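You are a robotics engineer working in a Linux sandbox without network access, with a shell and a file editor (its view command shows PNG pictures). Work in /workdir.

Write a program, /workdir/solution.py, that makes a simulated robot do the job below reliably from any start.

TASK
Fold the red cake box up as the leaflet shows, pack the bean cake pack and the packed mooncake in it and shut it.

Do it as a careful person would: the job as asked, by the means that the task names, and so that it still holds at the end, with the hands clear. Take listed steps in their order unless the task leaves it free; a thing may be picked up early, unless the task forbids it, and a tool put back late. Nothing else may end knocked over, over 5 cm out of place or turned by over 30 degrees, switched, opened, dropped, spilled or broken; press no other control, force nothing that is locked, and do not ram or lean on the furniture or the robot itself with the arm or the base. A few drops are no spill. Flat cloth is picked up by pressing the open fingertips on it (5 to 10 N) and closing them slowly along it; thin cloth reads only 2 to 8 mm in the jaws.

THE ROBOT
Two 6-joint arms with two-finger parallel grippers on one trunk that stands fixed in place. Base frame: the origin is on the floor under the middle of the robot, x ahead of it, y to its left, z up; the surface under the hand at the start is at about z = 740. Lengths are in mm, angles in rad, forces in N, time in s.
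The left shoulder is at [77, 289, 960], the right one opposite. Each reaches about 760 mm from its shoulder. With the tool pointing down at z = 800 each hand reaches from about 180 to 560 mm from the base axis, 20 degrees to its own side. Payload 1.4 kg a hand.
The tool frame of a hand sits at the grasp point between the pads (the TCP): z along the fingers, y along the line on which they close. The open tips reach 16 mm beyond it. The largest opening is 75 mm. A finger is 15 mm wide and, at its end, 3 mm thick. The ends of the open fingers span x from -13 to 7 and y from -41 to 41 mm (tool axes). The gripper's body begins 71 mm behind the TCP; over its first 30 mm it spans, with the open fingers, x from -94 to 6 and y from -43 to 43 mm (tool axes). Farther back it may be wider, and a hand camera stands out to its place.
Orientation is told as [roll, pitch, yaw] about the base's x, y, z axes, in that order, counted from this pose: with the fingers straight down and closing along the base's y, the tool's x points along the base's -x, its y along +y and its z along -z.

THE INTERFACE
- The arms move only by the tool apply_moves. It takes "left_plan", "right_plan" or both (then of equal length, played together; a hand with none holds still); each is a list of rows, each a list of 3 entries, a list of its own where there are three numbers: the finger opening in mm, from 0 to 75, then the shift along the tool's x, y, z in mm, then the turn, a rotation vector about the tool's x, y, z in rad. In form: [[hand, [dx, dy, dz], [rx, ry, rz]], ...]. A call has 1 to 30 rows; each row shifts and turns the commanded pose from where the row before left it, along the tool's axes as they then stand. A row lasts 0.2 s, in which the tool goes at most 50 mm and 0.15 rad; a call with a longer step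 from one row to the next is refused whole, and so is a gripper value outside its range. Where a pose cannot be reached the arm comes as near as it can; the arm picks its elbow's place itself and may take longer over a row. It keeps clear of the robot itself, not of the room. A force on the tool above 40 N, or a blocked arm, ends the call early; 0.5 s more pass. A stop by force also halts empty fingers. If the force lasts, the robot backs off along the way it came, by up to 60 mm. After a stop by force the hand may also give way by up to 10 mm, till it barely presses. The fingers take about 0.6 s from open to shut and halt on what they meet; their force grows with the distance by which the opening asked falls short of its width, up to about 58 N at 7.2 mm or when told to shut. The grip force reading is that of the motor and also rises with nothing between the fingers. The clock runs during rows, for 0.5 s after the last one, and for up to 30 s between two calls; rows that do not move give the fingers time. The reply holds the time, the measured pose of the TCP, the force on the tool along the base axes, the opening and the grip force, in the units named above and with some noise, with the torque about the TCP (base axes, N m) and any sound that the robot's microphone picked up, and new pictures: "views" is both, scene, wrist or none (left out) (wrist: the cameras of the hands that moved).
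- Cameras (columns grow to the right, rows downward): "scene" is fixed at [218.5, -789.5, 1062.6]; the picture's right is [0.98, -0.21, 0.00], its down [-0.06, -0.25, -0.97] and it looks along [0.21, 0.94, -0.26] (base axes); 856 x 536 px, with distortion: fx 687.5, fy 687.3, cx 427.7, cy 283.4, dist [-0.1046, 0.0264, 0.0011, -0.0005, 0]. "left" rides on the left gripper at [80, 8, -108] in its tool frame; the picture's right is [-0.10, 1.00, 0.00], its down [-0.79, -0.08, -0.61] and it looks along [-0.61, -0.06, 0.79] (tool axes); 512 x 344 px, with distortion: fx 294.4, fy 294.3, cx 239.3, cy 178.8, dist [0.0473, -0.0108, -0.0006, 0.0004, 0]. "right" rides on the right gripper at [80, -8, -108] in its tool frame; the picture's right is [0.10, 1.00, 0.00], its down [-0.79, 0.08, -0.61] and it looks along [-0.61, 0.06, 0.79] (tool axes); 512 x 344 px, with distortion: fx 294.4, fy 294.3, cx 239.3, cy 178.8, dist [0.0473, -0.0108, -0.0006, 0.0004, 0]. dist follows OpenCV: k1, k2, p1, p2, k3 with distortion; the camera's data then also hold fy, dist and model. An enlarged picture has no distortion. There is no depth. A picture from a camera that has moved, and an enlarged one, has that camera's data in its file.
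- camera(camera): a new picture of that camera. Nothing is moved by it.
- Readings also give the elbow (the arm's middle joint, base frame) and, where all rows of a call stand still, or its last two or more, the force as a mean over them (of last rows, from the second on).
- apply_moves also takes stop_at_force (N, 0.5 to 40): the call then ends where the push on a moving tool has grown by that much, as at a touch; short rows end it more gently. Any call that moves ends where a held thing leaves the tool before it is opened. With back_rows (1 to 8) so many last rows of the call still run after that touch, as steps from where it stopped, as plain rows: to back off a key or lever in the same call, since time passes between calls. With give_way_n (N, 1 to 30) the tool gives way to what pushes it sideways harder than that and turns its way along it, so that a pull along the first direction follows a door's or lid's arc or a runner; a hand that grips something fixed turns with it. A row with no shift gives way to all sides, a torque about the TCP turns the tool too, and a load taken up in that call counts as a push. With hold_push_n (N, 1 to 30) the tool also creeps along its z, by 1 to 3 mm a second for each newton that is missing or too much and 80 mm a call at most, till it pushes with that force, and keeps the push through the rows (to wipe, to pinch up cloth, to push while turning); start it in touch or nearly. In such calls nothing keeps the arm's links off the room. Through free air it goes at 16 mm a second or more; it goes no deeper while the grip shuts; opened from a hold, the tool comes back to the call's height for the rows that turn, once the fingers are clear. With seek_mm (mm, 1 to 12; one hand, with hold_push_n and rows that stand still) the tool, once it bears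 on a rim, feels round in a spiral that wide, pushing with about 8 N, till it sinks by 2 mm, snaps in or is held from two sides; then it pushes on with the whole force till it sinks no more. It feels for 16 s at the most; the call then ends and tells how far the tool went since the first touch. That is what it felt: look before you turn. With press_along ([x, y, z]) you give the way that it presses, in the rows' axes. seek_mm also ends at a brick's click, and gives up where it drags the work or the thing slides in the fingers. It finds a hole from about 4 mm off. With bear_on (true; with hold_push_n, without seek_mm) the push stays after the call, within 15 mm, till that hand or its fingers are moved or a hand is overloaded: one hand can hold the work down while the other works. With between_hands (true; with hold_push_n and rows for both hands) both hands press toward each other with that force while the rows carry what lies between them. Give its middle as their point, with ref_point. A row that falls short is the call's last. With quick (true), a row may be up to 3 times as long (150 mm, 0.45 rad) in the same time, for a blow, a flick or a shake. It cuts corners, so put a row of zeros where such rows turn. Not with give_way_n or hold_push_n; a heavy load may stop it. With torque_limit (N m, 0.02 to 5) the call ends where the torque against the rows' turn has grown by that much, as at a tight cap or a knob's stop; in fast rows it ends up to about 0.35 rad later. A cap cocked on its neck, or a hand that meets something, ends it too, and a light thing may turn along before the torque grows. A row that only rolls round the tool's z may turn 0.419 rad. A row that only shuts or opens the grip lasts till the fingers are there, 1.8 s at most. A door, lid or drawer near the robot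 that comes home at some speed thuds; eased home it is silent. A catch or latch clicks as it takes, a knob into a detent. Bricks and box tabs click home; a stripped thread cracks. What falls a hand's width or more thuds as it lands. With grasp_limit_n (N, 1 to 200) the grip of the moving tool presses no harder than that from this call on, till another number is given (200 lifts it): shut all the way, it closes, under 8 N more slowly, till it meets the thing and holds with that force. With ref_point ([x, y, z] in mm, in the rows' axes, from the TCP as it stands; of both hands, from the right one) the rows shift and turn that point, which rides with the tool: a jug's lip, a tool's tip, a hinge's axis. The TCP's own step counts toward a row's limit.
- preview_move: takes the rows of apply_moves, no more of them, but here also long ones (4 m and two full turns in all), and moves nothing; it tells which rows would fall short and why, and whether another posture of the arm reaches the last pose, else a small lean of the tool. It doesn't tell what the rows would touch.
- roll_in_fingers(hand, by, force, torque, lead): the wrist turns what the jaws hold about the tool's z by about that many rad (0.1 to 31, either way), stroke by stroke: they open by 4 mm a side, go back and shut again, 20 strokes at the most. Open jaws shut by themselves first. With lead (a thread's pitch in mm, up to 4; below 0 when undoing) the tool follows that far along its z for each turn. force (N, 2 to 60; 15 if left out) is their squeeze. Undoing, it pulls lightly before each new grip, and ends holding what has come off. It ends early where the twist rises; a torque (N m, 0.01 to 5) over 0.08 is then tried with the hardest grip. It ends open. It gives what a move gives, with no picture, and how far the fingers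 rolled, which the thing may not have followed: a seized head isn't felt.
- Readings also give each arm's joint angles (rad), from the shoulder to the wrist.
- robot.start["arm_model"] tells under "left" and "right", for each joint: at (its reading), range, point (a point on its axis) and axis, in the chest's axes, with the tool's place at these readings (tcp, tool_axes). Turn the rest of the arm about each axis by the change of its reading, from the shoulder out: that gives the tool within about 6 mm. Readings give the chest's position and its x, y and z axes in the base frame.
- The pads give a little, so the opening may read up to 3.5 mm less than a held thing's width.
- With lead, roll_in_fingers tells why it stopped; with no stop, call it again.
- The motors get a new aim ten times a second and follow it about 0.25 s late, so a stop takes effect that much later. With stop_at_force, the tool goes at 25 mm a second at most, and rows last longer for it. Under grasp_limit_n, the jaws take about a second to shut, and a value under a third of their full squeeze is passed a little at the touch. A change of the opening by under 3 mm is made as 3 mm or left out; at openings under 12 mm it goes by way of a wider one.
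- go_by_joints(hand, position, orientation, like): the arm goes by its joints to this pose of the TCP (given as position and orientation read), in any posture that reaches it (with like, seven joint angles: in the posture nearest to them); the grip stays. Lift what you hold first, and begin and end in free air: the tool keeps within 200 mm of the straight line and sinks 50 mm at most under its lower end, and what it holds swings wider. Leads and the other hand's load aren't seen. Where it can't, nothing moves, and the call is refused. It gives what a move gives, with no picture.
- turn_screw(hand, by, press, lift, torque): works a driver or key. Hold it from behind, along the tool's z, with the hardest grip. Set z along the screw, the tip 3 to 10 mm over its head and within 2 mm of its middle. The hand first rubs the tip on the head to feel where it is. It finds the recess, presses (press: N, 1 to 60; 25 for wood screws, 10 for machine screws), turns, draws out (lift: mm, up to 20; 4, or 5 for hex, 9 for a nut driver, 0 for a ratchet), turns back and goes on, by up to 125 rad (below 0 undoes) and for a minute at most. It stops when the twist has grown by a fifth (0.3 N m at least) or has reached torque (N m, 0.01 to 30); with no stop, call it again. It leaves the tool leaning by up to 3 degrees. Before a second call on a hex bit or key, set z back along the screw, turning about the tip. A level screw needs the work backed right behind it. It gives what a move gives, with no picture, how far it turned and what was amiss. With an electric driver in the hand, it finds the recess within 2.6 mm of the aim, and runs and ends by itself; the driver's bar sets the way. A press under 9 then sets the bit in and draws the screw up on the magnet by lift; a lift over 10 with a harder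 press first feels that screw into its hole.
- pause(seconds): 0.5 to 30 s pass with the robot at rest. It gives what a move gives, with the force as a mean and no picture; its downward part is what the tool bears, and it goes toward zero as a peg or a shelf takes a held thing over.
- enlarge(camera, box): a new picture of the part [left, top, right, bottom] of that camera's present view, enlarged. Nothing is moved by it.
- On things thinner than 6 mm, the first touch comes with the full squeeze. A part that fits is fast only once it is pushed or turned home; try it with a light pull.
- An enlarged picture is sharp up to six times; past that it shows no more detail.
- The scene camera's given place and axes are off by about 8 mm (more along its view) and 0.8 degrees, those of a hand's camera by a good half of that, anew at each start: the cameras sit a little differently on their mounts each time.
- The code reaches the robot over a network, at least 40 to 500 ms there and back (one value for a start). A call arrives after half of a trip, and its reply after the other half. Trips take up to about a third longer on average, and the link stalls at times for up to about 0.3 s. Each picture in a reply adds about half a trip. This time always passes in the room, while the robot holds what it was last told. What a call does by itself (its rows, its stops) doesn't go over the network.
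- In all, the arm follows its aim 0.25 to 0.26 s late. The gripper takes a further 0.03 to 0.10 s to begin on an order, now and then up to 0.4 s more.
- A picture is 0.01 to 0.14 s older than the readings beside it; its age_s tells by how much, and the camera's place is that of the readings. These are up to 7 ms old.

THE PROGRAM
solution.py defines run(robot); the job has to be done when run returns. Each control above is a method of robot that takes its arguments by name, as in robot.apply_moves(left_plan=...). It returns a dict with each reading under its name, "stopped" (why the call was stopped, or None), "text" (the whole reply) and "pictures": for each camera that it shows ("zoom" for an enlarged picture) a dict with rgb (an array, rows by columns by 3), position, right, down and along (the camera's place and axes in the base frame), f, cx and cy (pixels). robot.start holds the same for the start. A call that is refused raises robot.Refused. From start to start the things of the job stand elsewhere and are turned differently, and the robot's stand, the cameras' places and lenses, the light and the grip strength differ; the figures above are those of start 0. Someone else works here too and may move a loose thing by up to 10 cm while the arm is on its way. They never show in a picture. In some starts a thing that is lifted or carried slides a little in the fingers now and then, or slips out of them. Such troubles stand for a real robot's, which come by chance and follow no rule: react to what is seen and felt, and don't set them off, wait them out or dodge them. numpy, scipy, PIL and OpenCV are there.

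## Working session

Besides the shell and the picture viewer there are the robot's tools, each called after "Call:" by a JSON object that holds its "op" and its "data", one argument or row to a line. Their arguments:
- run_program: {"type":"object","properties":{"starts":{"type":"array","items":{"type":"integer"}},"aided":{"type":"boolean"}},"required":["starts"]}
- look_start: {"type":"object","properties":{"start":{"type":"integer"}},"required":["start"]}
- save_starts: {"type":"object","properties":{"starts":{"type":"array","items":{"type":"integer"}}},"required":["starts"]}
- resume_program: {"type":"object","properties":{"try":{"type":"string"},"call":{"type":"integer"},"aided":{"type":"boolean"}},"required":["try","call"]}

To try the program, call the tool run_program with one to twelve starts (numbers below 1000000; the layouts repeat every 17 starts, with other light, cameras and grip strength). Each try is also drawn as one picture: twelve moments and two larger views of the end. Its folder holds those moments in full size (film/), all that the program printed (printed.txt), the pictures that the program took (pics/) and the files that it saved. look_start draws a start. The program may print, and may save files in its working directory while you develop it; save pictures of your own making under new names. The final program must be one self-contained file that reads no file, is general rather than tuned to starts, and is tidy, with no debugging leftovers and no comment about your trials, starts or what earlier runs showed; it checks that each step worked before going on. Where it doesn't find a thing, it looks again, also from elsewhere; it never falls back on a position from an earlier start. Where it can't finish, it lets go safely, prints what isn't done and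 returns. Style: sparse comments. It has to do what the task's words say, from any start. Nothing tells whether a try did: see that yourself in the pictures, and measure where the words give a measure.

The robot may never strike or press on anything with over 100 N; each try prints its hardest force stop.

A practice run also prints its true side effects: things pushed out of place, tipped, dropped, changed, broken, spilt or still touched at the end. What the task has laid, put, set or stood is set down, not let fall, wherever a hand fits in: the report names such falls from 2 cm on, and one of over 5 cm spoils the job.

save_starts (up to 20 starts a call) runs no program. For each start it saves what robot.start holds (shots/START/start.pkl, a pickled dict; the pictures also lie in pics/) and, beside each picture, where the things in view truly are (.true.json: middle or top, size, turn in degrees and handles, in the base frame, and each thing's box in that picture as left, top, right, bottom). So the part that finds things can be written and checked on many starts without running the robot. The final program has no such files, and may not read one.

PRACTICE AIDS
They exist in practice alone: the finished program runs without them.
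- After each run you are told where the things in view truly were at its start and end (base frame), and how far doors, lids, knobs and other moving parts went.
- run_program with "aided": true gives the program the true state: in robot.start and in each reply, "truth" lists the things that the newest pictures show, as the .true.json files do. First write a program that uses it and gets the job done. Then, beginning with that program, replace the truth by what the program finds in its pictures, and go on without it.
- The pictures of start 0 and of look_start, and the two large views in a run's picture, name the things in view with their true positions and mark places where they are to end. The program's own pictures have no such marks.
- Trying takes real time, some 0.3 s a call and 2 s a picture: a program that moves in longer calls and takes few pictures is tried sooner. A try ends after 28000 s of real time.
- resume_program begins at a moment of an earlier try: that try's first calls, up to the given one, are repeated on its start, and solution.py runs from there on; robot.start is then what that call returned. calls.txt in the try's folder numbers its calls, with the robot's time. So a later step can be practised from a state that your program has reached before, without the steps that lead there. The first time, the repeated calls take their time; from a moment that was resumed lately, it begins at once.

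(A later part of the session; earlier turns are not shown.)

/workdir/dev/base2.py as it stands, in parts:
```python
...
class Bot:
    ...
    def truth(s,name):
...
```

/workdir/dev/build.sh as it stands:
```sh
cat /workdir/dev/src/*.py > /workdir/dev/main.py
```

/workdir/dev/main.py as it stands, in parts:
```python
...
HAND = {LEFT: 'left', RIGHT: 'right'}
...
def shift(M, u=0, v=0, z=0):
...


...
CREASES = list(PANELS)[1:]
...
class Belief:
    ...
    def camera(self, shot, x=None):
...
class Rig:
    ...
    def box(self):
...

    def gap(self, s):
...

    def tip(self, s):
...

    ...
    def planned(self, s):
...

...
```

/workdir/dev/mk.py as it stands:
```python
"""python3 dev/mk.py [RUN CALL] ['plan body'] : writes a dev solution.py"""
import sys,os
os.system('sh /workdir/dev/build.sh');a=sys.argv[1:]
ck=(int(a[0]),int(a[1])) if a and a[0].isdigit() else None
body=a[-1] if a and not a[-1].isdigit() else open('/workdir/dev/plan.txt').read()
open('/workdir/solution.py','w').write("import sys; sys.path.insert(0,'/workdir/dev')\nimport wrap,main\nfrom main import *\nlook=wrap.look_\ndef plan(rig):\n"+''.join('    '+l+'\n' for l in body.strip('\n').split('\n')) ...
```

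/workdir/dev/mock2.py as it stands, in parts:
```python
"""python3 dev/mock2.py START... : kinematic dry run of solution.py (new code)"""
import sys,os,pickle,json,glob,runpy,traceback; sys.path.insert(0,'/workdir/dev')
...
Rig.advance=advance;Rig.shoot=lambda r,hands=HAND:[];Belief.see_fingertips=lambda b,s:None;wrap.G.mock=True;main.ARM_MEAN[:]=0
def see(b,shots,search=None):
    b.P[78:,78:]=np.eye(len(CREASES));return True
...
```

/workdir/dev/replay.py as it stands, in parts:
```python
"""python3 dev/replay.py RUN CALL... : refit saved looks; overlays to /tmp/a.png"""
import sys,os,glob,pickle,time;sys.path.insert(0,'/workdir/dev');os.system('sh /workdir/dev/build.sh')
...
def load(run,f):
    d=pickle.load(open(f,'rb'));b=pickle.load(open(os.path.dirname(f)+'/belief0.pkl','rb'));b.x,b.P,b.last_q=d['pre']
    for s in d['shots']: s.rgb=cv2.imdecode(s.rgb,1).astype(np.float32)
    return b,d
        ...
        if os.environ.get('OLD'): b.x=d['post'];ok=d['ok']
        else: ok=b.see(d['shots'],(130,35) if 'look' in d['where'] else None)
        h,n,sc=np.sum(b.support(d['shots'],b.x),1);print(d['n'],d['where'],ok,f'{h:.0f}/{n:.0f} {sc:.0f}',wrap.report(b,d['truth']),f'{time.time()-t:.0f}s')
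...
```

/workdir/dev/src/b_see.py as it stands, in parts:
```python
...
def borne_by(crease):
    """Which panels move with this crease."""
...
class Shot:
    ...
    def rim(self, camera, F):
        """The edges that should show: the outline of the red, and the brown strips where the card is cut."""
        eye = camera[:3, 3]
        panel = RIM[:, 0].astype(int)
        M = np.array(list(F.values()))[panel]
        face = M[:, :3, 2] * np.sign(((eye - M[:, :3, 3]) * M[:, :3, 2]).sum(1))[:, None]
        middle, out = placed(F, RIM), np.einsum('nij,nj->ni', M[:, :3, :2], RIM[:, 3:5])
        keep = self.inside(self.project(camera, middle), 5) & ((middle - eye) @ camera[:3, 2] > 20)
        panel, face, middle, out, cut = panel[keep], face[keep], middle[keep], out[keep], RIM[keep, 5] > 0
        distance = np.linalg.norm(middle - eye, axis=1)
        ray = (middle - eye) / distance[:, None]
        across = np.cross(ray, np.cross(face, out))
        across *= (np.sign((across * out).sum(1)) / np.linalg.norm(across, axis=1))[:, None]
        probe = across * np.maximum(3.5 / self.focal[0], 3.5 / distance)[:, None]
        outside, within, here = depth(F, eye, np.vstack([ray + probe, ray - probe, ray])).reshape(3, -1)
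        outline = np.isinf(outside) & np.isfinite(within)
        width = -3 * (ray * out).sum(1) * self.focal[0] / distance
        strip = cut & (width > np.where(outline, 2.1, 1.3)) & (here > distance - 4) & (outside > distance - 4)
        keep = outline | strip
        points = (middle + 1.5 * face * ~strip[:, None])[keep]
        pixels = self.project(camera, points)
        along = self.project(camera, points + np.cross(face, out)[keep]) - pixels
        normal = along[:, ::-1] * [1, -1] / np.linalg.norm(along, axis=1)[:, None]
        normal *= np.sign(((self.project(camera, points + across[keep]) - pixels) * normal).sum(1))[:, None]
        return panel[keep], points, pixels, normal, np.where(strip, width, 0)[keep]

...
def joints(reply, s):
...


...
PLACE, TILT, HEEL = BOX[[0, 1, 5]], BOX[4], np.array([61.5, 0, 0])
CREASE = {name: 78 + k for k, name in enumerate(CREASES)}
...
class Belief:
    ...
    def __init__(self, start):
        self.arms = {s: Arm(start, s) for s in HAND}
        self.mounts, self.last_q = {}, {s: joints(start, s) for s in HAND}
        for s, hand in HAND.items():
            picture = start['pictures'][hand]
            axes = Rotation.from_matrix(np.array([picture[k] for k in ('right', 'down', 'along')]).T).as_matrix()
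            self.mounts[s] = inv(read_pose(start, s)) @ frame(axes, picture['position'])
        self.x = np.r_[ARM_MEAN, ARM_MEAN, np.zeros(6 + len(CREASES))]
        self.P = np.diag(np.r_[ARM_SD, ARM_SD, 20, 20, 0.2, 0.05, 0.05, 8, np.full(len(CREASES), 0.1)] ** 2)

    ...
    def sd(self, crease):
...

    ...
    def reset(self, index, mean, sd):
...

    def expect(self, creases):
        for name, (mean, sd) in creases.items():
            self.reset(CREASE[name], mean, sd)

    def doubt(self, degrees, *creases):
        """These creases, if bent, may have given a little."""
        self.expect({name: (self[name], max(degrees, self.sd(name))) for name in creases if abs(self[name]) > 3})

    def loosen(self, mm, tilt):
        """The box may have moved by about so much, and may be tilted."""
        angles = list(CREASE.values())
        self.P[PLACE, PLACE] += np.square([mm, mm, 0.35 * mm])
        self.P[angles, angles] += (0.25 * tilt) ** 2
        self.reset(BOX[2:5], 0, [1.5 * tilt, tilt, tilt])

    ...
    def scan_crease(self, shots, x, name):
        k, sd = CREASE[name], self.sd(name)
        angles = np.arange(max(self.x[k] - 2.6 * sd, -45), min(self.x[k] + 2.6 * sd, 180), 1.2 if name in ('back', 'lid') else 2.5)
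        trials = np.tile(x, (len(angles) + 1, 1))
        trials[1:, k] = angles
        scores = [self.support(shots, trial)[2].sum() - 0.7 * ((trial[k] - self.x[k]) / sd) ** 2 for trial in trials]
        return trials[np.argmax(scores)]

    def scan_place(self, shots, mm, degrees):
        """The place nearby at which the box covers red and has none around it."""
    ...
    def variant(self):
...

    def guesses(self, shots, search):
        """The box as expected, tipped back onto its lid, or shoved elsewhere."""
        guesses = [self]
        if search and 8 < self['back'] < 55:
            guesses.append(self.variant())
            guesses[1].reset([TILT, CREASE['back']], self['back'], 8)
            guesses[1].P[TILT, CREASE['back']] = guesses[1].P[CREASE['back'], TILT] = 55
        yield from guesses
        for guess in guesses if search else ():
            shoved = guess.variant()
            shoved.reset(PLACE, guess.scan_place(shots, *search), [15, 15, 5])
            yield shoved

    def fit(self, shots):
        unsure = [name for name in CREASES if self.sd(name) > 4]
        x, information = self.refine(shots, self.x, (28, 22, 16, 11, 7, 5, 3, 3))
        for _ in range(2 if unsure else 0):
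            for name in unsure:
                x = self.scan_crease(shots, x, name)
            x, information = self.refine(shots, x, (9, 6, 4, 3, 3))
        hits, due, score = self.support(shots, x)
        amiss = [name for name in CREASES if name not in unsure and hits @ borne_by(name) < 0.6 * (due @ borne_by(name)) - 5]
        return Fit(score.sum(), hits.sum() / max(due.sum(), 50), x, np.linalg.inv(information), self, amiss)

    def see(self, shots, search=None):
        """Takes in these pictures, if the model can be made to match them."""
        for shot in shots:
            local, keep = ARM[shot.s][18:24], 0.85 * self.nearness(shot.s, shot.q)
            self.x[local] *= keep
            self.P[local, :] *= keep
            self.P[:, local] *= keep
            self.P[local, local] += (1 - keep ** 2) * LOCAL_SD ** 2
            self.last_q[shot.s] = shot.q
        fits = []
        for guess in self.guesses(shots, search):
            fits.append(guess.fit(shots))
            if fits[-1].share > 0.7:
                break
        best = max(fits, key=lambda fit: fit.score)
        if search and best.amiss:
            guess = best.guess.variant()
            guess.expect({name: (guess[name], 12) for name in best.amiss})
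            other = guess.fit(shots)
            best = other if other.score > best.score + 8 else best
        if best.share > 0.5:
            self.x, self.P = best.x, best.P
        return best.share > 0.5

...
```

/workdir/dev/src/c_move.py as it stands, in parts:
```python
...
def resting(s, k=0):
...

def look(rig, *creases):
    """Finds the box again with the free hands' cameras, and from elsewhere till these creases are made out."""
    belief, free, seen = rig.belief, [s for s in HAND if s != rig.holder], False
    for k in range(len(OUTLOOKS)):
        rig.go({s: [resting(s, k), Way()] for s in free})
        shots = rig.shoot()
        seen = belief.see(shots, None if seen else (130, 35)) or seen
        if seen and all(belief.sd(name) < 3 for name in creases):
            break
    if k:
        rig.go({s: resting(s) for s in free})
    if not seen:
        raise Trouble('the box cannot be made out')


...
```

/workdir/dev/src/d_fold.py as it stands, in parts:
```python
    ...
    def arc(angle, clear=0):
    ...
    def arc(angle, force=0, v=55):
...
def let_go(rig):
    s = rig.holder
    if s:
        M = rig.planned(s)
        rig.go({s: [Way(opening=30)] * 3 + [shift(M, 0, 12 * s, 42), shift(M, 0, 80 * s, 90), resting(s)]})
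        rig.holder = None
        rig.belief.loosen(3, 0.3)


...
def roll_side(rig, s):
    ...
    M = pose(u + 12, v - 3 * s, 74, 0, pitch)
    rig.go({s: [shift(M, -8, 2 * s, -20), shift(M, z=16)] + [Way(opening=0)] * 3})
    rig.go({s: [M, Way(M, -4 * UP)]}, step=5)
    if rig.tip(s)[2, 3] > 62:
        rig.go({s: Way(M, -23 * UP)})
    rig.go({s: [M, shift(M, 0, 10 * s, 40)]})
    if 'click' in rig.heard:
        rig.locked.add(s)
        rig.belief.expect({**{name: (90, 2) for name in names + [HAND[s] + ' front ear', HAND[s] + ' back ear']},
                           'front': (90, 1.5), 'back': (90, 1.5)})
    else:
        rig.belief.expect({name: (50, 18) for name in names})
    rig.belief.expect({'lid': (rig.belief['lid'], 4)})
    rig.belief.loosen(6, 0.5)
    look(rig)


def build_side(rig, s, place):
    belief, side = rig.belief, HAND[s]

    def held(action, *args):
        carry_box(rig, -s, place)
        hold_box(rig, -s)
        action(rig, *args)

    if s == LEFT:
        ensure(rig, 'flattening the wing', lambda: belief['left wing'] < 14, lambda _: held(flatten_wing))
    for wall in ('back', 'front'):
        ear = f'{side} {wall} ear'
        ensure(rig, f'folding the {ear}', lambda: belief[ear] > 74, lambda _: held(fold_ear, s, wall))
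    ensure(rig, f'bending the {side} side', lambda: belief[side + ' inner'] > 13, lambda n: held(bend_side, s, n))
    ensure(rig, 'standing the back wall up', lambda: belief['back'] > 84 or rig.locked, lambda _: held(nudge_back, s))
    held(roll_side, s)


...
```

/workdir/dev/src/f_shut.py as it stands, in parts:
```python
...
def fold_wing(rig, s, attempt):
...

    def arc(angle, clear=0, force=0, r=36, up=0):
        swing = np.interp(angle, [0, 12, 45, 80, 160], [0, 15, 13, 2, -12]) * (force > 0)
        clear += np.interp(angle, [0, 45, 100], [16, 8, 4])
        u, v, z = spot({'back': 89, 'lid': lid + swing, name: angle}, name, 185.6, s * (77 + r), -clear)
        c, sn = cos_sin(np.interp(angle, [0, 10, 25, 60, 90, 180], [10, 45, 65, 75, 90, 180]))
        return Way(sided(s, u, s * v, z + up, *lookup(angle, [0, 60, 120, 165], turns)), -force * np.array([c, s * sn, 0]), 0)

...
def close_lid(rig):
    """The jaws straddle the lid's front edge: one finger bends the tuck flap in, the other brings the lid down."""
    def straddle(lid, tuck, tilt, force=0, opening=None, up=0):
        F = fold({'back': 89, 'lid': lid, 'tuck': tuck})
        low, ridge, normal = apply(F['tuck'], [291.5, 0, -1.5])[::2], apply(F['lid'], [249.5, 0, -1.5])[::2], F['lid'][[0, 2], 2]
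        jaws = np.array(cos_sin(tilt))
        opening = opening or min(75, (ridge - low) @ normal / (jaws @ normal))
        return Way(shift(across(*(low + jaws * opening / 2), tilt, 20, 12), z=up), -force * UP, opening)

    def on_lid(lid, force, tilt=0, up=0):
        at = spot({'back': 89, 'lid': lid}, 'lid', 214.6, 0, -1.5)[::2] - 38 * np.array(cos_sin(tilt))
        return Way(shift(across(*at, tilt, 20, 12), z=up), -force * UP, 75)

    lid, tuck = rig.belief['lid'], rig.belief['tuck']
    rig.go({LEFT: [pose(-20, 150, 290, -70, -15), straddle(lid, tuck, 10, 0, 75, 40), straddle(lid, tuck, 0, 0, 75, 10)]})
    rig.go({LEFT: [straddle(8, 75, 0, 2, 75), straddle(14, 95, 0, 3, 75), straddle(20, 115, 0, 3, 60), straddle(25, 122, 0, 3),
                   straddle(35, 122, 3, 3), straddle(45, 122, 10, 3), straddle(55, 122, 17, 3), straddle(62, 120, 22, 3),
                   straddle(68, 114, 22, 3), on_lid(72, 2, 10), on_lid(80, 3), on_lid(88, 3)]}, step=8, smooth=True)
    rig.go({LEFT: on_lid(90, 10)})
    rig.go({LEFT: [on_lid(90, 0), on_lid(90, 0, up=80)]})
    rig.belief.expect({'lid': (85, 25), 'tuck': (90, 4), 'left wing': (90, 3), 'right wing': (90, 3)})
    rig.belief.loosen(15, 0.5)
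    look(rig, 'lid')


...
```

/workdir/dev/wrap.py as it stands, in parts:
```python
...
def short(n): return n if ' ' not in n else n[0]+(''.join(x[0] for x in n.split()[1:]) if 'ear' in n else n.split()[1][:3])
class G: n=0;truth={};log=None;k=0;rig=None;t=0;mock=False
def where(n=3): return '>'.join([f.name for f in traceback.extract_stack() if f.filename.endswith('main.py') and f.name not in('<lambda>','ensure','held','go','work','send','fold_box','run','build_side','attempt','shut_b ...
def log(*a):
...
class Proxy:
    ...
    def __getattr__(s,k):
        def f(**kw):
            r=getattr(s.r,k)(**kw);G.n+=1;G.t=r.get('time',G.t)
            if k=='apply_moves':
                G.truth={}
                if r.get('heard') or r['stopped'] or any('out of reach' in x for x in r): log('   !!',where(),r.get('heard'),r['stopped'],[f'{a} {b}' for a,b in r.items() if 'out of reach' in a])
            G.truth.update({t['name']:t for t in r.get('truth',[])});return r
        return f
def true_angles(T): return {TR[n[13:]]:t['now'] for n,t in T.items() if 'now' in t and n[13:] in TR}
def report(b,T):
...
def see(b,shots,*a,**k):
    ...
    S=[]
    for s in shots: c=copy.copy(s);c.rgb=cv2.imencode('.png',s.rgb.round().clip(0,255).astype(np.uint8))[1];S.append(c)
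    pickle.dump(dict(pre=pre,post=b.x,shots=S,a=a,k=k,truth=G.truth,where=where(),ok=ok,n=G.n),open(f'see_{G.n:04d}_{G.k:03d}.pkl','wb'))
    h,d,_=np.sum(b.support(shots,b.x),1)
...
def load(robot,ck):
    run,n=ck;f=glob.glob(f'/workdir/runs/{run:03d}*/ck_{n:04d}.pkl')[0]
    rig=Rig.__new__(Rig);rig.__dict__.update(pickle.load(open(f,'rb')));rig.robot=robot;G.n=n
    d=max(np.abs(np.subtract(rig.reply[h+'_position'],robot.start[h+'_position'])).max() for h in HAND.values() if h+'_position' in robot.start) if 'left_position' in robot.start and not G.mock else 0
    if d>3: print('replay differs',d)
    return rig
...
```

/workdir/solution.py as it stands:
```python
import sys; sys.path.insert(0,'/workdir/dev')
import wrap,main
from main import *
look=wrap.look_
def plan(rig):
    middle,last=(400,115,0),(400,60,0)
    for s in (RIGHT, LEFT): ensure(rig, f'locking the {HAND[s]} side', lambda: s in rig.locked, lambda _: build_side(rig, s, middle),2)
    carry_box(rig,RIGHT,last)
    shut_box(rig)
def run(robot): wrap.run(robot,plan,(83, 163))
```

```bash
cd /workdir; python3 - <<'E'
import re
def sub(f,a,b,n=1):
    s=open(f).read();assert s.count(a)>=1,(f,a);open(f,'w').write(s.replace(a,b) if n==0 else s.replace(a,b,n))
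B='dev/src/b_see.py';C='dev/src/c_move.py';D='dev/src/d_fold.py';F='dev/src/f_shut.py'
sub(B,"(here > distance - 4) & (outside > distance - 4)","(here > distance - 2) & (outside > distance - 4)")
sub(B,"        self.mounts, self.last_q = {}, {s: joints(start, s) for s in HAND}\n","        self.mounts, self.fixed, self.last_q = {}, set(), {s: joints(start, s) for s in HAND}\n")
sub(B,"""        for name, (mean, sd) in creases.items():
            self.reset(CREASE[name], mean, sd)
""","""        for name, (mean, sd) in creases.items():
            if name not in self.fixed:
                self.reset(CREASE[name], mean, sd)

    def fix(self, creases):
        self.expect({name: (angle, 0.3) for name, angle in creases.items()})
        self.fixed |= set(creases)
""")
sub(B,"angles = list(CREASE.values())","angles = [k for name, k in CREASE.items() if name not in self.fixed]")
sub(B,"""        angles = np.arange(max(self.x[k] - 2.6 * sd, -45), min(self.x[k] + 2.6 * sd, 180), 1.2 if name in ('back', 'lid') else 2.5)
""","""        low, high = np.clip(self.x[k] + np.array([-2.6, 2.6]) * sd, -45, 93 if name == 'lid' else 180)
        angles = np.arange(low, high, 1.2 if name in ('back', 'lid') else 2.5)
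""")
s=open(B).read()
a=s.index("    def guesses(self");b=s.index("    def fit(self")
s=s[:a]+'''    def guesses(self, search, otherwise):
        """The box as expected, with its creases otherwise, or tipped back onto its lid."""
        guesses = [self]
        if otherwise:
            guesses.append(self.variant())
            guesses[-1].expect(otherwise)
        elif search and 8 < self['back'] < 55:
            guesses.append(self.variant())
            guesses[-1].reset([TILT, CREASE['back']], self['back'], 8)
            guesses[-1].P[TILT, CREASE['back']] = guesses[-1].P[CREASE['back'], TILT] = 55
        return guesses

    def shoved(self, shots, search):
        other = self.variant()
        other.reset(PLACE, self.scan_place(shots, *search), [15, 15, 5])
        return other

'''+s[b:]
s=s.replace("amiss = [name for name in CREASES if name not in unsure and hits @ borne_by(name) < 0.6 * (due @ borne_by(name)) - 5]",
"amiss = [name for name in CREASES if name not in {*unsure, *self.fixed} and (hits - 0.6 * due) @ borne_by(name) < -5]")
s=s.replace("def see(self, shots, search=None):","def see(self, shots, search=None, otherwise=None):")
s=s.replace('''        fits = []
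        for guess in self.guesses(shots, search):
            fits.append(guess.fit(shots))
            if fits[-1].share > 0.7:
                break
        best = max(fits, key=lambda fit: fit.score)
''','''        guesses, fits = self.guesses(search, otherwise), []
        for shoved in (False, True)[:1 + bool(search)]:
            for k, guess in enumerate(guesses):
                if k and otherwise and not shoved or all(fit.share < 0.7 for fit in fits):
                    fits.append((guess.shoved(shots, search) if shoved else guess).fit(shots))
        best = max(fits, key=lambda fit: fit.score)
''')
open(B,'w').write(s)
sub(C,"def look(rig, *creases):","def look(rig, *creases, otherwise=None):")
sub(C,"belief.see(shots, None if seen else (130, 35)) or seen","belief.see(shots) or seen if seen else belief.see(shots, (130, 35), otherwise)")
sub(C,"belief.sd(name) < 3 for","belief.sd(name) < 4.2 for")
sub(D,"[shift(M, 0, 12 * s, 42), shift(M, 0, 80 * s, 90), resting(s)]","[shift(M, 0, 10 * s, 40), shift(M, 0, 24 * s, 75), shift(M, 0, 80 * s, 110), resting(s)]")
sub(D,"""        rig.belief.expect({**{name: (90, 2) for name in names + [HAND[s] + ' front ear', HAND[s] + ' back ear']},
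                           'front': (90, 1.5), 'back': (90, 1.5)})
""","""        rig.belief.fix({**dict(zip(names, (90, 92, 87))), HAND[s] + ' front ear': 90, HAND[s] + ' back ear': 90})
        rig.belief.expect({'front': (90, 1.5), 'back': (90, 1.5)})
        if -s in rig.locked:
            rig.belief.fix({'front': 90, 'back': 89.5})
""")
sub(D,"lambda: belief[side + ' inner'] > 13,","lambda: sum(belief[f'{side} {part}'] for part in ('outer', 'top', 'inner')) > 13,\n          ")
sub(F,"def arc(angle, clear=0, force=0, r=36, up=0):","def arc(angle, clear=0, force=0, r=44, up=0):")
sub(F,"name, 185.6, s *","name, 183, s *")
sub(F,"""    rig.belief.expect({'lid': (85, 25), 'tuck': (90, 4), 'left wing': (90, 3), 'right wing': (90, 3)})
    rig.belief.loosen(15, 0.5)
    look(rig, 'lid')
""","""    rig.belief.expect({'lid': (88, 8), 'tuck': (90, 4), 'left wing': (90, 3), 'right wing': (90, 3)})
    rig.belief.loosen(15, 0.5)
    look(rig, 'lid', otherwise={'lid': (25, 22), 'tuck': (60, 15), 'left wing': (80, 10), 'right wing': (80, 10)})
""")
W='dev/wrap.py'
sub(W,"""        def f(**kw):
            r=getattr""","""        def f(**kw):
            w=k=='apply_moves' and not G.mock and any(x in where(9) for x in G.watch) and 'look' not in where() and 'hold_box' not in where() and 'let_go' not in where()
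            if w: kw['views']=G.views
            r=getattr""")
sub(W,"""            G.truth.update({t['name']:t for t in r.get('truth',[])});return r""","""            G.truth.update({t['name']:t for t in r.get('truth',[])})
            if w: log('   w',where(),*[f'{short(n)}:{a:.0f}' for n,a in true_angles(G.truth).items() if abs(a-90)>3 and abs(a)>2.5 or n in('lid','tuck') or 'wing' in n],*[f"{n[:4]}{np.round(t['centre']).astype(int).tolist()}y{t['yaw']:.0f}t{t['tilt']:.0f}" for n,t in G.truth.items() if n in('red cake box','bean cake pack','packed mooncake')])
            return r""")
sub(W,"t=0;mock=False","t=0;mock=False;watch=();views='scene'")
sub(W,"rig.robot=robot;G.n=n\n","rig.robot=robot;G.n=n\n    if not hasattr(rig.belief,'fixed'): rig.belief.fixed=set()\n")
sub('dev/mock2.py',"def see(b,shots,search=None):","def see(b,shots,search=None,otherwise=None):")
sub('dev/replay.py',"b.x,b.P,b.last_q=d['pre']","b.x,b.P,b.last_q=d['pre'][:3];b.fixed=d.get('fixed',set())")
sub('dev/replay.py',"b.see(d['shots'],(130,35) if 'look' in d['where'] else None)","b.see(d['shots'],*d['a'],**d['k'])")
sub(W,"pickle.dump(dict(pre=pre,","pickle.dump(dict(fixed=set(b.fixed),pre=pre,")
E
grep -n "sum(belief" -A2 dev/src/d_fold.py; python3 -c "
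import json,glob
for f in glob.glob('/workdir/shots/1/pics/*right*.true.json')+glob.glob('/workdir/shots/1/pics/*scene*.true.json'):
    for t in json.load(open(f))['things']:
        if 'now' not in t: print(t)
"
```

```text
371:    ensure(rig, f'bending the {side} side', lambda: sum(belief[f'{side} {part}'] for part in ('outer', 'top', 'inner')) > 13,
372-           lambda n: held(bend_side, s, n))
373-    ensure(rig, 'standing the back wall up', lambda: belief['back'] > 84 or rig.locked, lambda _: held(nudge_back, s))
{'name': 'red cake box', 'centre': [379.0, 122.0, 741.0], 'size': [176.0, 123.0, 3.0], 'yaw': -80.0, 'tilt': 0, 'foot_top_z': [740.0, 743.0]}
{'name': 'bean cake pack', 'centre': [292.0, -196.0, 750.0], 'size': [75.0, 48.0, 20.0], 'yaw': 46.0, 'tilt': 0, 'foot_top_z': [740.0, 760.0], 'box': [409, 85, 479, 158]}
{'name': 'red cake box inside', 'top': [383.0, 123.0, 743.0], 'size': [132.0, 96.0], 'yaw': -80.0}
{'name': 'packed mooncake', 'centre': [425.0, -250.0, 751.0], 'size': [55.0, 55.0, 22.0], 'yaw': -151.0, 'tilt': 0, 'foot_top_z': [740.0, 762.0], 'box': [336, 179, 383, 221]}
{'name': 'red cake box', 'centre': [379.0, 122.0, 741.0], 'size': [176.0, 123.0, 3.0], 'yaw': -80.0, 'tilt': 0, 'foot_top_z': [740.0, 743.0], 'box': [396, 350, 526, 419]}
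{'name': 'bean cake pack', 'centre': [292.0, -196.0, 750.0], 'size': [75.0, 48.0, 20.0], 'yaw': 46.0, 'tilt': 0, 'foot_top_z': [740.0, 760.0], 'box': [561, 301, 619, 326]}
{'name': 'red cake box inside', 'top': [383.0, 123.0, 743.0], 'size': [132.0, 96.0], 'yaw': -80.0}
{'name': 'packed mooncake', 'centre': [425.0, -250.0, 751.0], 'size': [55.0, 55.0, 22.0], 'yaw': -151.0, 'tilt': 0, 'foot_top_z': [740.0, 762.0], 'box': [501, 284, 538, 305]}
```

```bash
cd /workdir; python3 dev/mk.py 84 300 "wrap.G.watch=('fold_wing','fold_tuck','close_lid')
b=rig.belief
for s in HAND: b.fix({**dict(zip([f'{HAND[s]} {p}' for p in ('outer','top','inner')], (90, 92, 87))), HAND[s] + ' front ear': 90, HAND[s] + ' back ear': 90})
b.fix({'front':90,'back':89.5})
shut_box(rig)"; python3 dev/mock2.py 2>&1 | tail -3; cat solution.py
```

```text
import sys; sys.path.insert(0,'/workdir/dev')
import wrap,main
from main import *
look=wrap.look_
def plan(rig):
    wrap.G.watch=('fold_wing','fold_tuck','close_lid')
    b=rig.belief
    for s in HAND: b.fix({**dict(zip([f'{HAND[s]} {p}' for p in ('outer','top','inner')], (90, 92, 87))), HAND[s] + ' front ear': 90, HAND[s] + ' back ear': 90})
    b.fix({'front':90,'back':89.5})
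    shut_box(rig)
def run(robot): wrap.run(robot,plan,(84, 300))
```

Call:
{"op": "resume_program", "data": {
  "try": "084_start1",
  "call": 300,
  "aided": true
}}

```text
start 1: the program ran to its end; ended at 934 s after 88 calls; force stops 0; side effects: none; picture: runs/085_start1/film.png
truly, at the start (base frame, mm): red cake box middle [379.0, 122.0, 741.0], turned -80.0 degrees; bean cake pack middle [292.0, -196.0, 750.0], turned 46.0 degrees; red cake box inside top [383.0, 123.0, 743.0], turned -80.0 degrees; packed mooncake middle [425.0, -250.0, 751.0], turned -151.0 degrees; red cake box left outer wall middle [359.0, 243.0, 741.0], turned to 0.0 degrees (shut 90.0, open 0.0); red cake box front wall middle [286.0, 106.0, 741.0], turned to 0.0 degrees (shut 90.0, open 0.0); red cake box left front ear middle [268.0, 217.0, 741.0], turned to -0.0 degrees (shut 90.0, open 0.0); red cake box left wall top middle [353.0, 280.0, 741.0], turned to 0.0 degrees (shut 90.0, open 0.0); red cake box back wall middle [474.0, 138.0, 741.0], turned to -0.0 degrees (shut 90.0, open 0.0); red cake box left back ear middle [453.0, 249.0, 741.0], turned to 0.0 degrees (shut 90.0, open 0.0); red cake box left inner wall middle [347.0, 316.0, 741.0], turned to 0.0 degrees (shut 90.0, open 0.0); red cake box right outer wall middle [400.0, 1.0, 741.0], turned to 0.0 degrees (shut 90.0, open 0.0); red cake box right front ear middle [305.0, -5.0, 741.0], turned to -0.0 degrees (shut 90.0, open 0.0); red cake box right back ear middle [491.0, 27.0, 741.0], turned to 0.0 degrees (shut 90.0, open 0.0); red cake box right wall top middle [406.0, -36.0, 741.0], turned to 0.0 degrees (shut 90.0, open 0.0); red cake box left lid wing middle [550.0, 255.0, 741.0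], turned to 0.0 degrees (shut 90.0, open 0.0)
truly, at the end (base frame, mm): red cake box middle [480.0, -168.0, 741.0], turned -83.0 degrees; bean cake pack middle [292.0, -196.0, 750.0], turned 46.0 degrees; red cake box inside top [484.0, -168.0, 743.0], turned -83.0 degrees; packed mooncake middle [429.0, -293.0, 751.0], turned 179.0 degrees; red cake box tuck flap middle [415.0, -176.0, 877.0], turned to 42.2 degrees (shut 90.0, open 0.0); red cake box right lid wing middle [487.0, -246.0, 825.0], turned to 89.0 degrees (shut 90.0, open 0.0); red cake box right wall top middle [491.0, -253.0, 809.0], turned to 92.8 degrees (shut 90.0, open 0.0); red cake box lid middle [493.0, -167.0, 845.0], turned to 53.6 degrees (shut 90.0, open 0.0); red cake box right outer wall middle [491.0, -256.0, 776.0], turned to 89.6 degrees (shut 90.0, open 0.0); red cake box right inner wall middle [491.0, -249.0, 776.0], turned to 86.6 degrees (shut 90.0, open 0.0); red cake box front wall middle [420.0, -176.0, 775.0], turned to 90.6 degrees (shut 90.0, open 0.0); red cake box left lid wing middle [468.0, -92.0, 825.0], turned to 89.0 degrees (shut 90.0, open 0.0); red cake box left wall top middle [470.0, -84.0, 810.0], turned to 89.6 degrees (shut 90.0, open 0.0); red cake box left outer wall middle [470.0, -80.0, 776.0], turned to 89.6 degrees (shut 90.0, open 0.0); red cake box back wall middle [541.0, -161.0, 776.0], turned to 90.2 degrees (shut 90.0, open 0.0); yellow t-shirt middle [477.0, -556.0, 766.0], its own corners (two of the hem, then the upper outer ends) [[495.0, -564.0, 741.0], [461.0, -506.0, 741.0], [439.0, -469.0, 745.0], [543.0, -629.0, 741.0]], the middle of its top edge [476.0, -441.0, 741.0], 24% lying open
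truly, parts that move: red cake box left outer wall turns from 90 (shut) to 0 (open) degrees: 0 at the start, 0 to 90.4 on the way, 89.6 at the end; red cake box front wall turns from 90 (shut) to 0 (open) degrees: 0 at the start, 0 to 92.2 on the way, 90.6 at the end; red cake box left front ear turns from 90 (shut) to 0 (open) degrees: -0 at the start, -21.1 to 172 on the way, 89.5 at the end; red cake box left wall top turns from 90 (shut) to 0 (open) degrees: 0 at the start, 0 to 99.8 on the way, 89.6 at the end; red cake box back wall turns from 90 (shut) to 0 (open) degrees: -0 at the start, -0 to 92.2 on the way, 90.2 at the end; red cake box left back ear turns from 90 (shut) to 0 (open) degrees: 0 at the start, -20.8 to 157.5 on the way, 89.5 at the end; red cake box left inner wall turns from 90 (shut) to 0 (open) degrees: 0 at the start, -0.1 to 106.2 on the way, 88.8 at the end; red cake box right outer wall turns from 90 (shut) to 0 (open) degrees: 0 at the start, 0 to 90.4 on the way, 89.6 at the end
TROUBLE holding the box ['shut_box', 'ensure', 'attempt', 'ensure', '<lambda>', 'fold_wing', 'hold_box']
calls 388 t 933.9 real 476
```

```bash
cd /workdir; cat runs/085_start1/log.txt | sed 's/ l[fb]e:[^ ]*//g; s/ r[fb]e:[^ ]*//g; s/ [lr]\(out\|top\|inn\):[^ ]*//g' | cut -c1-200
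```

```text
308 fold_wing>hold_box>look lr  700/865 [435  -8  -4] d[-3 -8 -1] front:90 back:89? lwin:-5 2s
314 fold_wing>hold_box>look lr  379/503 [434  -7  -4] d[-3 -7 -1] front:90 back:89 lwin:-5 0s
315    w fold_wing rwin:1 lid:-2 red [437, 0, 742]y-93t0 bean[292, -196, 750]y46t0 pack[425, -250, 751]y-151t0
316    w fold_wing rwin:152 lid:-12 tuck:0 back:86 red [439, 1, 742]y-92t0 bean[292, -196, 750]y46t0 pack[425, -250, 751]y-151t0
317    w fold_wing rwin:172 lid:-13 tuck:0 back:86 red [439, 1, 741]y-92t0 bean[292, -196, 750]y46t0 pack[425, -250, 751]y-151t0
318    w fold_wing rwin:90 lwin:-4 lid:-2 red [439, 1, 742]y-92t0 bean[292, -196, 750]y46t0 pack[425, -250, 751]y-151t0
321 fold_wing>look lr  413/560 [434  -9  -4] d[ -5 -10  -2] front:90 back:89 lid:-3 lwin:-5 rwin:96~2? 4s
329 fold_wing>hold_box>look lr  638/785 [429  14  -7] d[-4 -9 -1] front:90 back:89? lwin:-5 rwin:97(90) 0s
335 fold_wing>hold_box>look lr  356/476 [429  12  -7] d[ -5 -10  -1] front:90 back:89 lwin:-5 rwin:97(90) 0s
336    w fold_wing lwin:-4 rwin:90 lid:-2 red [435, 21, 742]y-96t0 bean[292, -196, 750]y46t0 pack[425, -250, 751]y-151t0
337    w fold_wing lwin:150 lid:-11 tuck:0 back:87 red [436, 21, 742]y-97t0 bean[292, -196, 750]y46t0 pack[425, -250, 751]y-151t0
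338    w fold_wing lwin:172 lid:-12 tuck:0 back:86 rwin:90 red [436, 21, 742]y-97t0 bean[292, -196, 750]y46t0 pack[425, -250, 751]y-151t0
339    w fold_wing rwin:90 lwin:89 lid:-2 red [436, 21, 742]y-97t0 bean[292, -196, 750]y46t0 pack[425, -250, 751]y-151t0
342 fold_wing>look lr  406/537 [430  11  -8] d[ -5 -10  -1] front:90 back:89 lid:-3 lwin:93~2? rwin:96(90) 3s
344    w fold_tuck tuck:0 lwin:89 lid:-2 rwin:90 red [417, -2, 741]y-91t0 bean[292, -196, 750]y46t0 pack[425, -250, 751]y-151t0
345    w fold_tuck>grip tuck:6 lwin:89 lid:-1 rwin:90 red [428, 3, 743]y-95t1 bean[292, -196, 750]y46t0 pack[425, -250, 751]y-151t0
346    w fold_tuck tuck:85 lwin:89 lid:5 rwin:90 red [444, -3, 742]y-96t1 bean[292, -196, 750]y46t0 pack[425, -250, 751]y-151t0
347    w fold_tuck tuck:46 lwin:89 lid:2 rwin:90 red [442, 4, 743]y-95t1 bean[292, -196, 750]y46t0 pack[425, -250, 751]y-151t0
348    w fold_tuck rwin:90 tuck:42 lwin:89 lid:1 red [442, 4, 741]y-95t0 bean[292, -196, 750]y46t0 pack[425, -250, 751]y-151t0
351 fold_tuck>look lr  696/887 [437  -4  -6] d[-5 -8 -1] front:90 back:89 lid:3 tuck:42 lwin:93(89) rwin:96(90) 3s
352    w close_lid tuck:43 lid:2 lwin:89 rwin:90 red [442, 4, 741]y-95t0 bean[292, -196, 750]y46t0 pack[425, -250, 751]y-151t0
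353    w close_lid tuck:54 lid:70 lwin:89 rwin:90 red [443, 4, 741]y-95t0 bean[292, -196, 750]y46t0 pack[425, -250, 751]y-151t0
354    w close_lid tuck:52 lid:86 lwin:89 rwin:90 red [442, 4, 741]y-95t0 bean[292, -196, 750]y46t0 pack[425, -250, 751]y-151t0
355    w close_lid tuck:40 lid:87 lwin:89 rwin:90 red [442, 4, 741]y-95t0 bean[292, -196, 750]y46t0 pack[425, -250, 751]y-151t0
356    w close_lid tuck:44 lid:51 lwin:89 rwin:90 red [438, 5, 741]y-94t0 bean[292, -196, 750]y46t0 pack[425, -250, 751]y-151t0
359 close_lid>look lr  551/749 [433  -4  -4] d[-5 -9 -0] front:90 back:89 lid:54 tuck:46~2 lwin:82~10(89) rwin:82~9(90) 9s
360    w close_lid tuck:44 lid:51 lwin:89 rwin:90 red [438, 5, 741]y-94t0 bean[292, -196, 750]y46t0 pack[425, -250, 751]y-151t0
361    w close_lid lid:87 lwin:89 tuck:43 rwin:90 red [428, 9, 741]y-90t0 bean[292, -196, 750]y46t0 pack[425, -250, 751]y-151t0
362    w close_lid lid:87 lwin:89 tuck:41 rwin:90 red [389, 23, 742]y-77t0 bean[292, -196, 750]y46t0 pack[425, -250, 751]y-151t0
363    w close_lid lid:87 lwin:89 tuck:38 rwin:90 red [389, 23, 742]y-77t0 bean[292, -196, 750]y46t0 pack[425, -250, 751]y-151t0
364    w close_lid lid:55 tuck:42 lwin:89 rwin:90 red [383, 23, 741]y-75t0 bean[292, -196, 750]y46t0 pack[425, -250, 751]y-151t0
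367 close_lid>look lr  618/780 [379  15  14] d[-4 -8 -1] front:90 back:90 lid:57(55) tuck:39(42) lwin:80~10(89) rwin:82~10(90) 9s
374 fold_wing>hold_box>look lr  606/791 [413 -52  12] d[-5 -7 -1] front:90 back:90 lid:57(54) tuck:39(42) lwin:82~10(89) rwin:97~2(89) 6s
381 fold_wing>hold_box>look lr  643/827 [ 447 -117    9] d[-6 -7 -1] front:90 back:90 lid:56(53) tuck:40 lwin:84~9(89) rwin:98(89) 4s
388 fold_wing>hold_box>look lr  606/780 [ 473 -177    6] d[-7 -9 -1] front:90 back:90 lid:56(54) tuck:40 lwin:85~9(89) rwin:98(89) 4s
```

View /workdir/runs/085_start1/film.png

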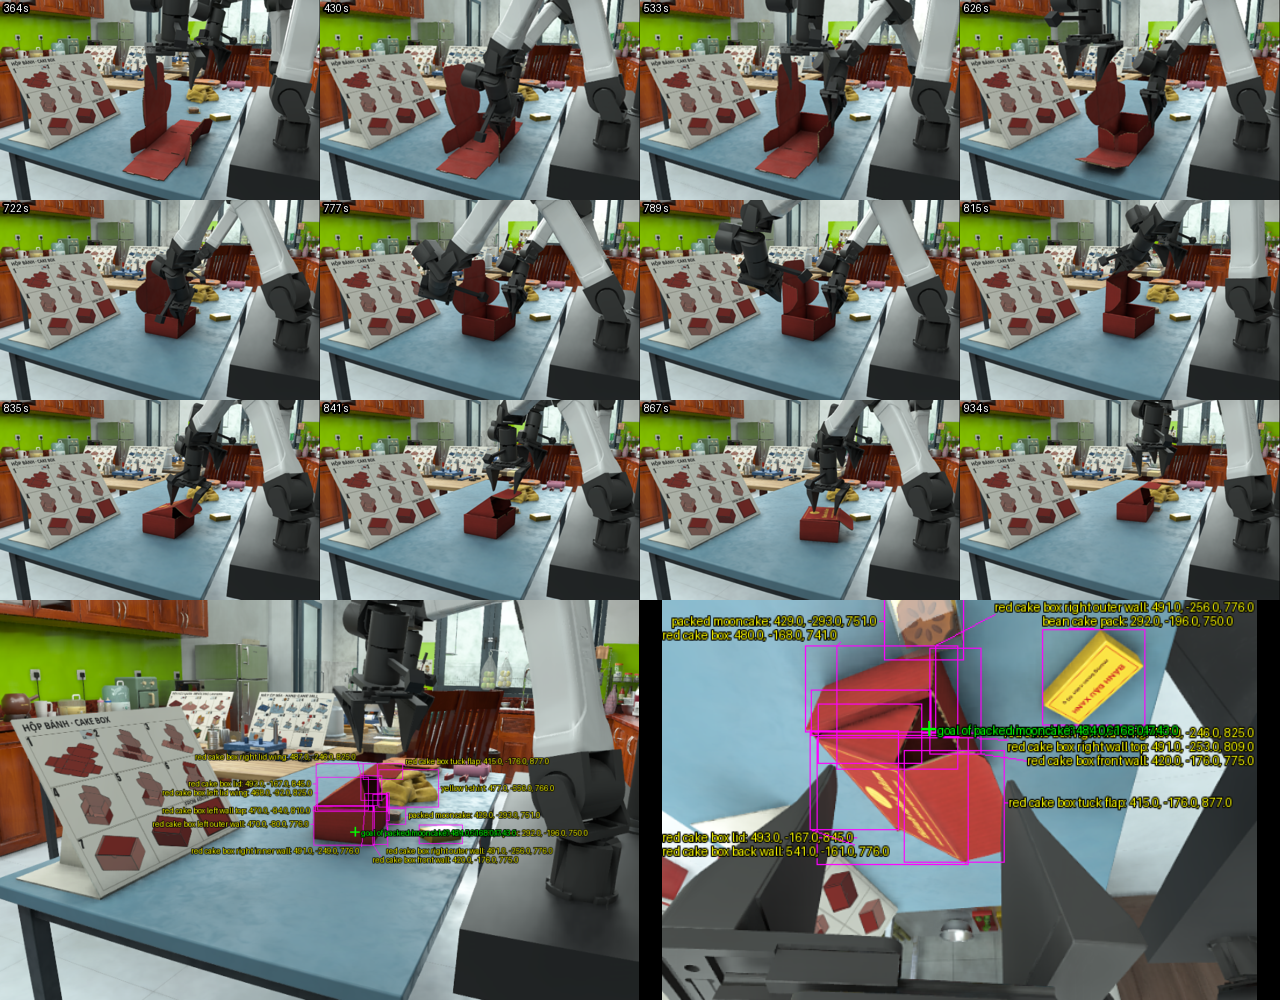

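```bash
cd /workdir
python3 dev/mk.py 84 300 "s=RIGHT;M=rig.planned(s)
def tell(t):
    r=rig.robot.camera(camera='left');rig.robot.camera(camera='scene');T=wrap.G.truth['red cake box']
    wrap.log(t,T['centre'],T['yaw'],T['tilt'],rig.tip(s)[:3,3].round(),rig.planned(s)[:3,3].round(),rig.reply['right_force'],rig.gap(s))
tell('start')
rig.go({s:[Way(opening=30)]*3});tell('open')
for k,w in enumerate([shift(M,0,5*s,20),shift(M, 0, 10 * s, 40), shift(M, 0, 24 * s, 75), shift(M, 0, 80 * s, 110), resting(s)]):
    rig.go({s:w});tell(k)
"
```

```text
(no output)
```

Call:
{"op": "resume_program", "data": {
  "try": "084_start1",
  "call": 300,
  "aided": true
}}

```text
start 1: the program ran to its end; ended at 698 s after 20 calls; force stops 0; side effects: none; picture: runs/086_start1/film.png
truly, at the start (base frame, mm): red cake box middle [379.0, 122.0, 741.0], turned -80.0 degrees; bean cake pack middle [292.0, -196.0, 750.0], turned 46.0 degrees; red cake box inside top [383.0, 123.0, 743.0], turned -80.0 degrees; packed mooncake middle [425.0, -250.0, 751.0], turned -151.0 degrees; red cake box left outer wall middle [359.0, 243.0, 741.0], turned to 0.0 degrees (shut 90.0, open 0.0); red cake box front wall middle [286.0, 106.0, 741.0], turned to 0.0 degrees (shut 90.0, open 0.0); red cake box left front ear middle [268.0, 217.0, 741.0], turned to -0.0 degrees (shut 90.0, open 0.0); red cake box left wall top middle [353.0, 280.0, 741.0], turned to 0.0 degrees (shut 90.0, open 0.0); red cake box back wall middle [474.0, 138.0, 741.0], turned to -0.0 degrees (shut 90.0, open 0.0); red cake box left back ear middle [453.0, 249.0, 741.0], turned to 0.0 degrees (shut 90.0, open 0.0); red cake box left inner wall middle [347.0, 316.0, 741.0], turned to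 0.0 degrees (shut 90.0, open 0.0); red cake box right outer wall middle [400.0, 1.0, 741.0], turned to 0.0 degrees (shut 90.0, open 0.0); red cake box right front ear middle [305.0, -5.0, 741.0], turned to -0.0 degrees (shut 90.0, open 0.0); red cake box right back ear middle [491.0, 27.0, 741.0], turned to 0.0 degrees (shut 90.0, open 0.0); red cake box right wall top middle [406.0, -36.0, 741.0], turned to 0.0 degrees (shut 90.0, open 0.0); red cake box left lid wing middle [550.0, 255.0, 741.0], turned to 0.0 degrees (shut 90.0, open 0.0)
truly, at the end (base frame, mm): red cake box middle [400.0, 66.0, 741.0], turned -87.0 degrees; bean cake pack middle [292.0, -196.0, 750.0], turned 46.0 degrees; red cake box inside top [404.0, 66.0, 743.0], turned -87.0 degrees; packed mooncake middle [425.0, -250.0, 751.0], turned -151.0 degrees; red cake box left lid wing middle [462.0, 172.0, 870.0], turned to -4.0 degrees (shut 90.0, open 0.0); red cake box right lid wing middle [472.0, -33.0, 870.0], turned to 1.3 degrees (shut 90.0, open 0.0); red cake box right wall top middle [405.0, -19.0, 809.0], turned to 92.8 degrees (shut 90.0, open 0.0); red cake box left wall top middle [396.0, 151.0, 809.0], turned to 90.9 degrees (shut 90.0, open 0.0); red cake box right outer wall middle [406.0, -22.0, 776.0], turned to 89.6 degrees (shut 90.0, open 0.0); red cake box right inner wall middle [405.0, -15.0, 776.0], turned to 86.6 degrees (shut 90.0, open 0.0); red cake box left outer wall middle [395.0, 154.0, 776.0], turned to 89.6 degrees (shut 90.0, open 0.0); red cake box left inner wall middle [396.0, 147.0, 776.0], turned to 88.5 degrees (shut 90.0, open 0.0); red cake box tuck flap middle [472.0, 70.0, 959.0], turned to 0.0 degrees (shut 90.0, open 0.0); red cake box right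 back ear middle [440.0, -17.0, 774.0], turned to 89.5 degrees (shut 90.0, open 0.0); red cake box lid middle [466.0, 70.0, 869.0], turned to -2.9 degrees (shut 90.0, open 0.0); red cake box front wall middle [339.0, 62.0, 775.0], turned to 89.8 degrees (shut 90.0, open 0.0)
truly, parts that move: red cake box left outer wall turns from 90 (shut) to 0 (open) degrees: 0 at the start, 0 to 89.6 on the way, 89.6 at the end; red cake box front wall turns from 90 (shut) to 0 (open) degrees: 0 at the start, 0 to 89.8 on the way, 89.8 at the end; red cake box left front ear turns from 90 (shut) to 0 (open) degrees: -0 at the start, -0 to -0 on the way, -0 at the end; red cake box left wall top turns from 90 (shut) to 0 (open) degrees: 0 at the start, 0 to 90.9 on the way, 90.9 at the end; red cake box back wall turns from 90 (shut) to 0 (open) degrees: -0 at the start, -0 to 89.4 on the way, 89.4 at the end; red cake box left back ear turns from 90 (shut) to 0 (open) degrees: 0 at the start, 0 to 89.5 on the way, 89.5 at the end; red cake box left inner wall turns from 90 (shut) to 0 (open) degrees: 0 at the start, 0 to 88.5 on the way, 88.5 at the end; red cake box right outer wall turns from 90 (shut) to 0 (open) degrees: 0 at the start, 0 to 89.6 on the way, 89.6 at the end
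calls 320 t 697.2 real 21
```

```bash
cd /workdir; cat runs/086_start1/log.txt; ls runs/086_start1/pics | grep png | tail -20; cat dev/sheet.py
```

```text
302 start [402.0, 72.0, 742.0] -88.0 0 [-60. -45.  41.] [-61. -47.  39.] [0.0, 2.8, 8.9] 2.4
305 open [400.0, 66.0, 741.0] -87.0 0 [-63. -54.  36.] [-61. -47.  39.] [0.8, 0.1, -1.7] 30.3
308 0 [400.0, 66.0, 741.0] -87.0 0 [-64. -57.  57.] [-62. -53.  59.] [-0.8, 0.0, -2.0] 30.3
311 1 [400.0, 66.0, 741.0] -87.0 0 [-62. -62.  77.] [-61. -58.  79.] [0.0, 0.0, -2.1] 30.3
314 2 [400.0, 66.0, 741.0] -87.0 0 [-62. -75. 111.] [-62. -72. 114.] [0.4, 0.4, -1.3] 30.3
317 3 [400.0, 66.0, 741.0] -87.0 0 [ -61. -130.  148.] [ -62. -127.  148.] [2.7, 1.3, -0.5] 30.3
320 4 [400.0, 66.0, 741.0] -87.0 0 [ -72. -188.  213.] [ -70. -188.  214.] [-1.7, -2.0, -2.6] 74.8
353_right.png
354_left.png
355_scene.png
357_left.png
358_scene.png
360_left.png
361_scene.png
363_left.png
364_scene.png
366_left.png
367_scene.png
369_left.png
370_scene.png
372_left.png
373_scene.png
import sys,glob,os
from PIL import Image,ImageDraw
run=sorted(glob.glob('/workdir/runs/*'))[-1] if sys.argv[1]=='last' else glob.glob(f'/workdir/runs/{sys.argv[1]}*')[0]
pat=sys.argv[2] if len(sys.argv)>2 else 's_*.png'
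nc=int(sys.argv[3]) if len(sys.argv)>3 else 3
fs=sorted(glob.glob(f'{run}/{pat}'))
if len(sys.argv)>4: fs=eval('fs['+sys.argv[4]+']')
if not fs: sys.exit('no pictures')
w=int(sys.argv[5]) if len(sys.argv)>5 else min(700,1500//nc);h=int(w*.63)
W=Image.new('RGB',(w*nc,h*((len(fs)+nc-1)//nc)))
for i,f in enumerate(fs):
    im=Image.open(f).convert('RGB').resize((w,h),Image.LANCZOS);ImageDraw.Draw(im).text((3,3),os.path.basename(f)[:-4],fill=(255,255,0));W.paste(im,((i%nc)*w,(i//nc)*h))
W.save('/tmp/a.png');print(run,len(fs))
```

```bash
cd /workdir; cat >> dev/wrap.py <<'E'
def tell(rig,t,*cams):
    for c in cams or ('scene',): rig.robot.camera(camera=c)
    T=G.truth['red cake box'];A=true_angles(G.truth)
    log(t,T['centre'],T['yaw'],T['tilt'],*[f'{short(n)}:{a:.0f}' for n,a in A.items() if n in('lid','tuck') or 'wing' in n],*[f'{HAND[s][0]}{rig.tip(s)[:3,3].round()} w{rig.planned(s)[:3,3].round()} F{-rig.box[:3,:3].T@rig.reply[HAND[s]+"_force"]} o{rig.gap(s)}' for s in HAND if np.abs(rig.tip(s)[1,3])<150])
E
python3 dev/mk.py 84 300 "tell=lambda t,*c:wrap.tell(rig,t,*c)
let_go(rig);tell('let go','right','scene')
s=LEFT;M = leaning(s, -61.5, 46, 38, 35)
A=rig.planned(s);B=shift(M, 0, 30 * s, 70)
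for k,w in enumerate([Way(between(A,B,.5), opening=50),between(A,B,.75),B, shift(M, 0, 18 * s, 34), M]):
    rig.go({s:w},step=15);tell(k,'right','scene')
"
```

```text
(no output)
```

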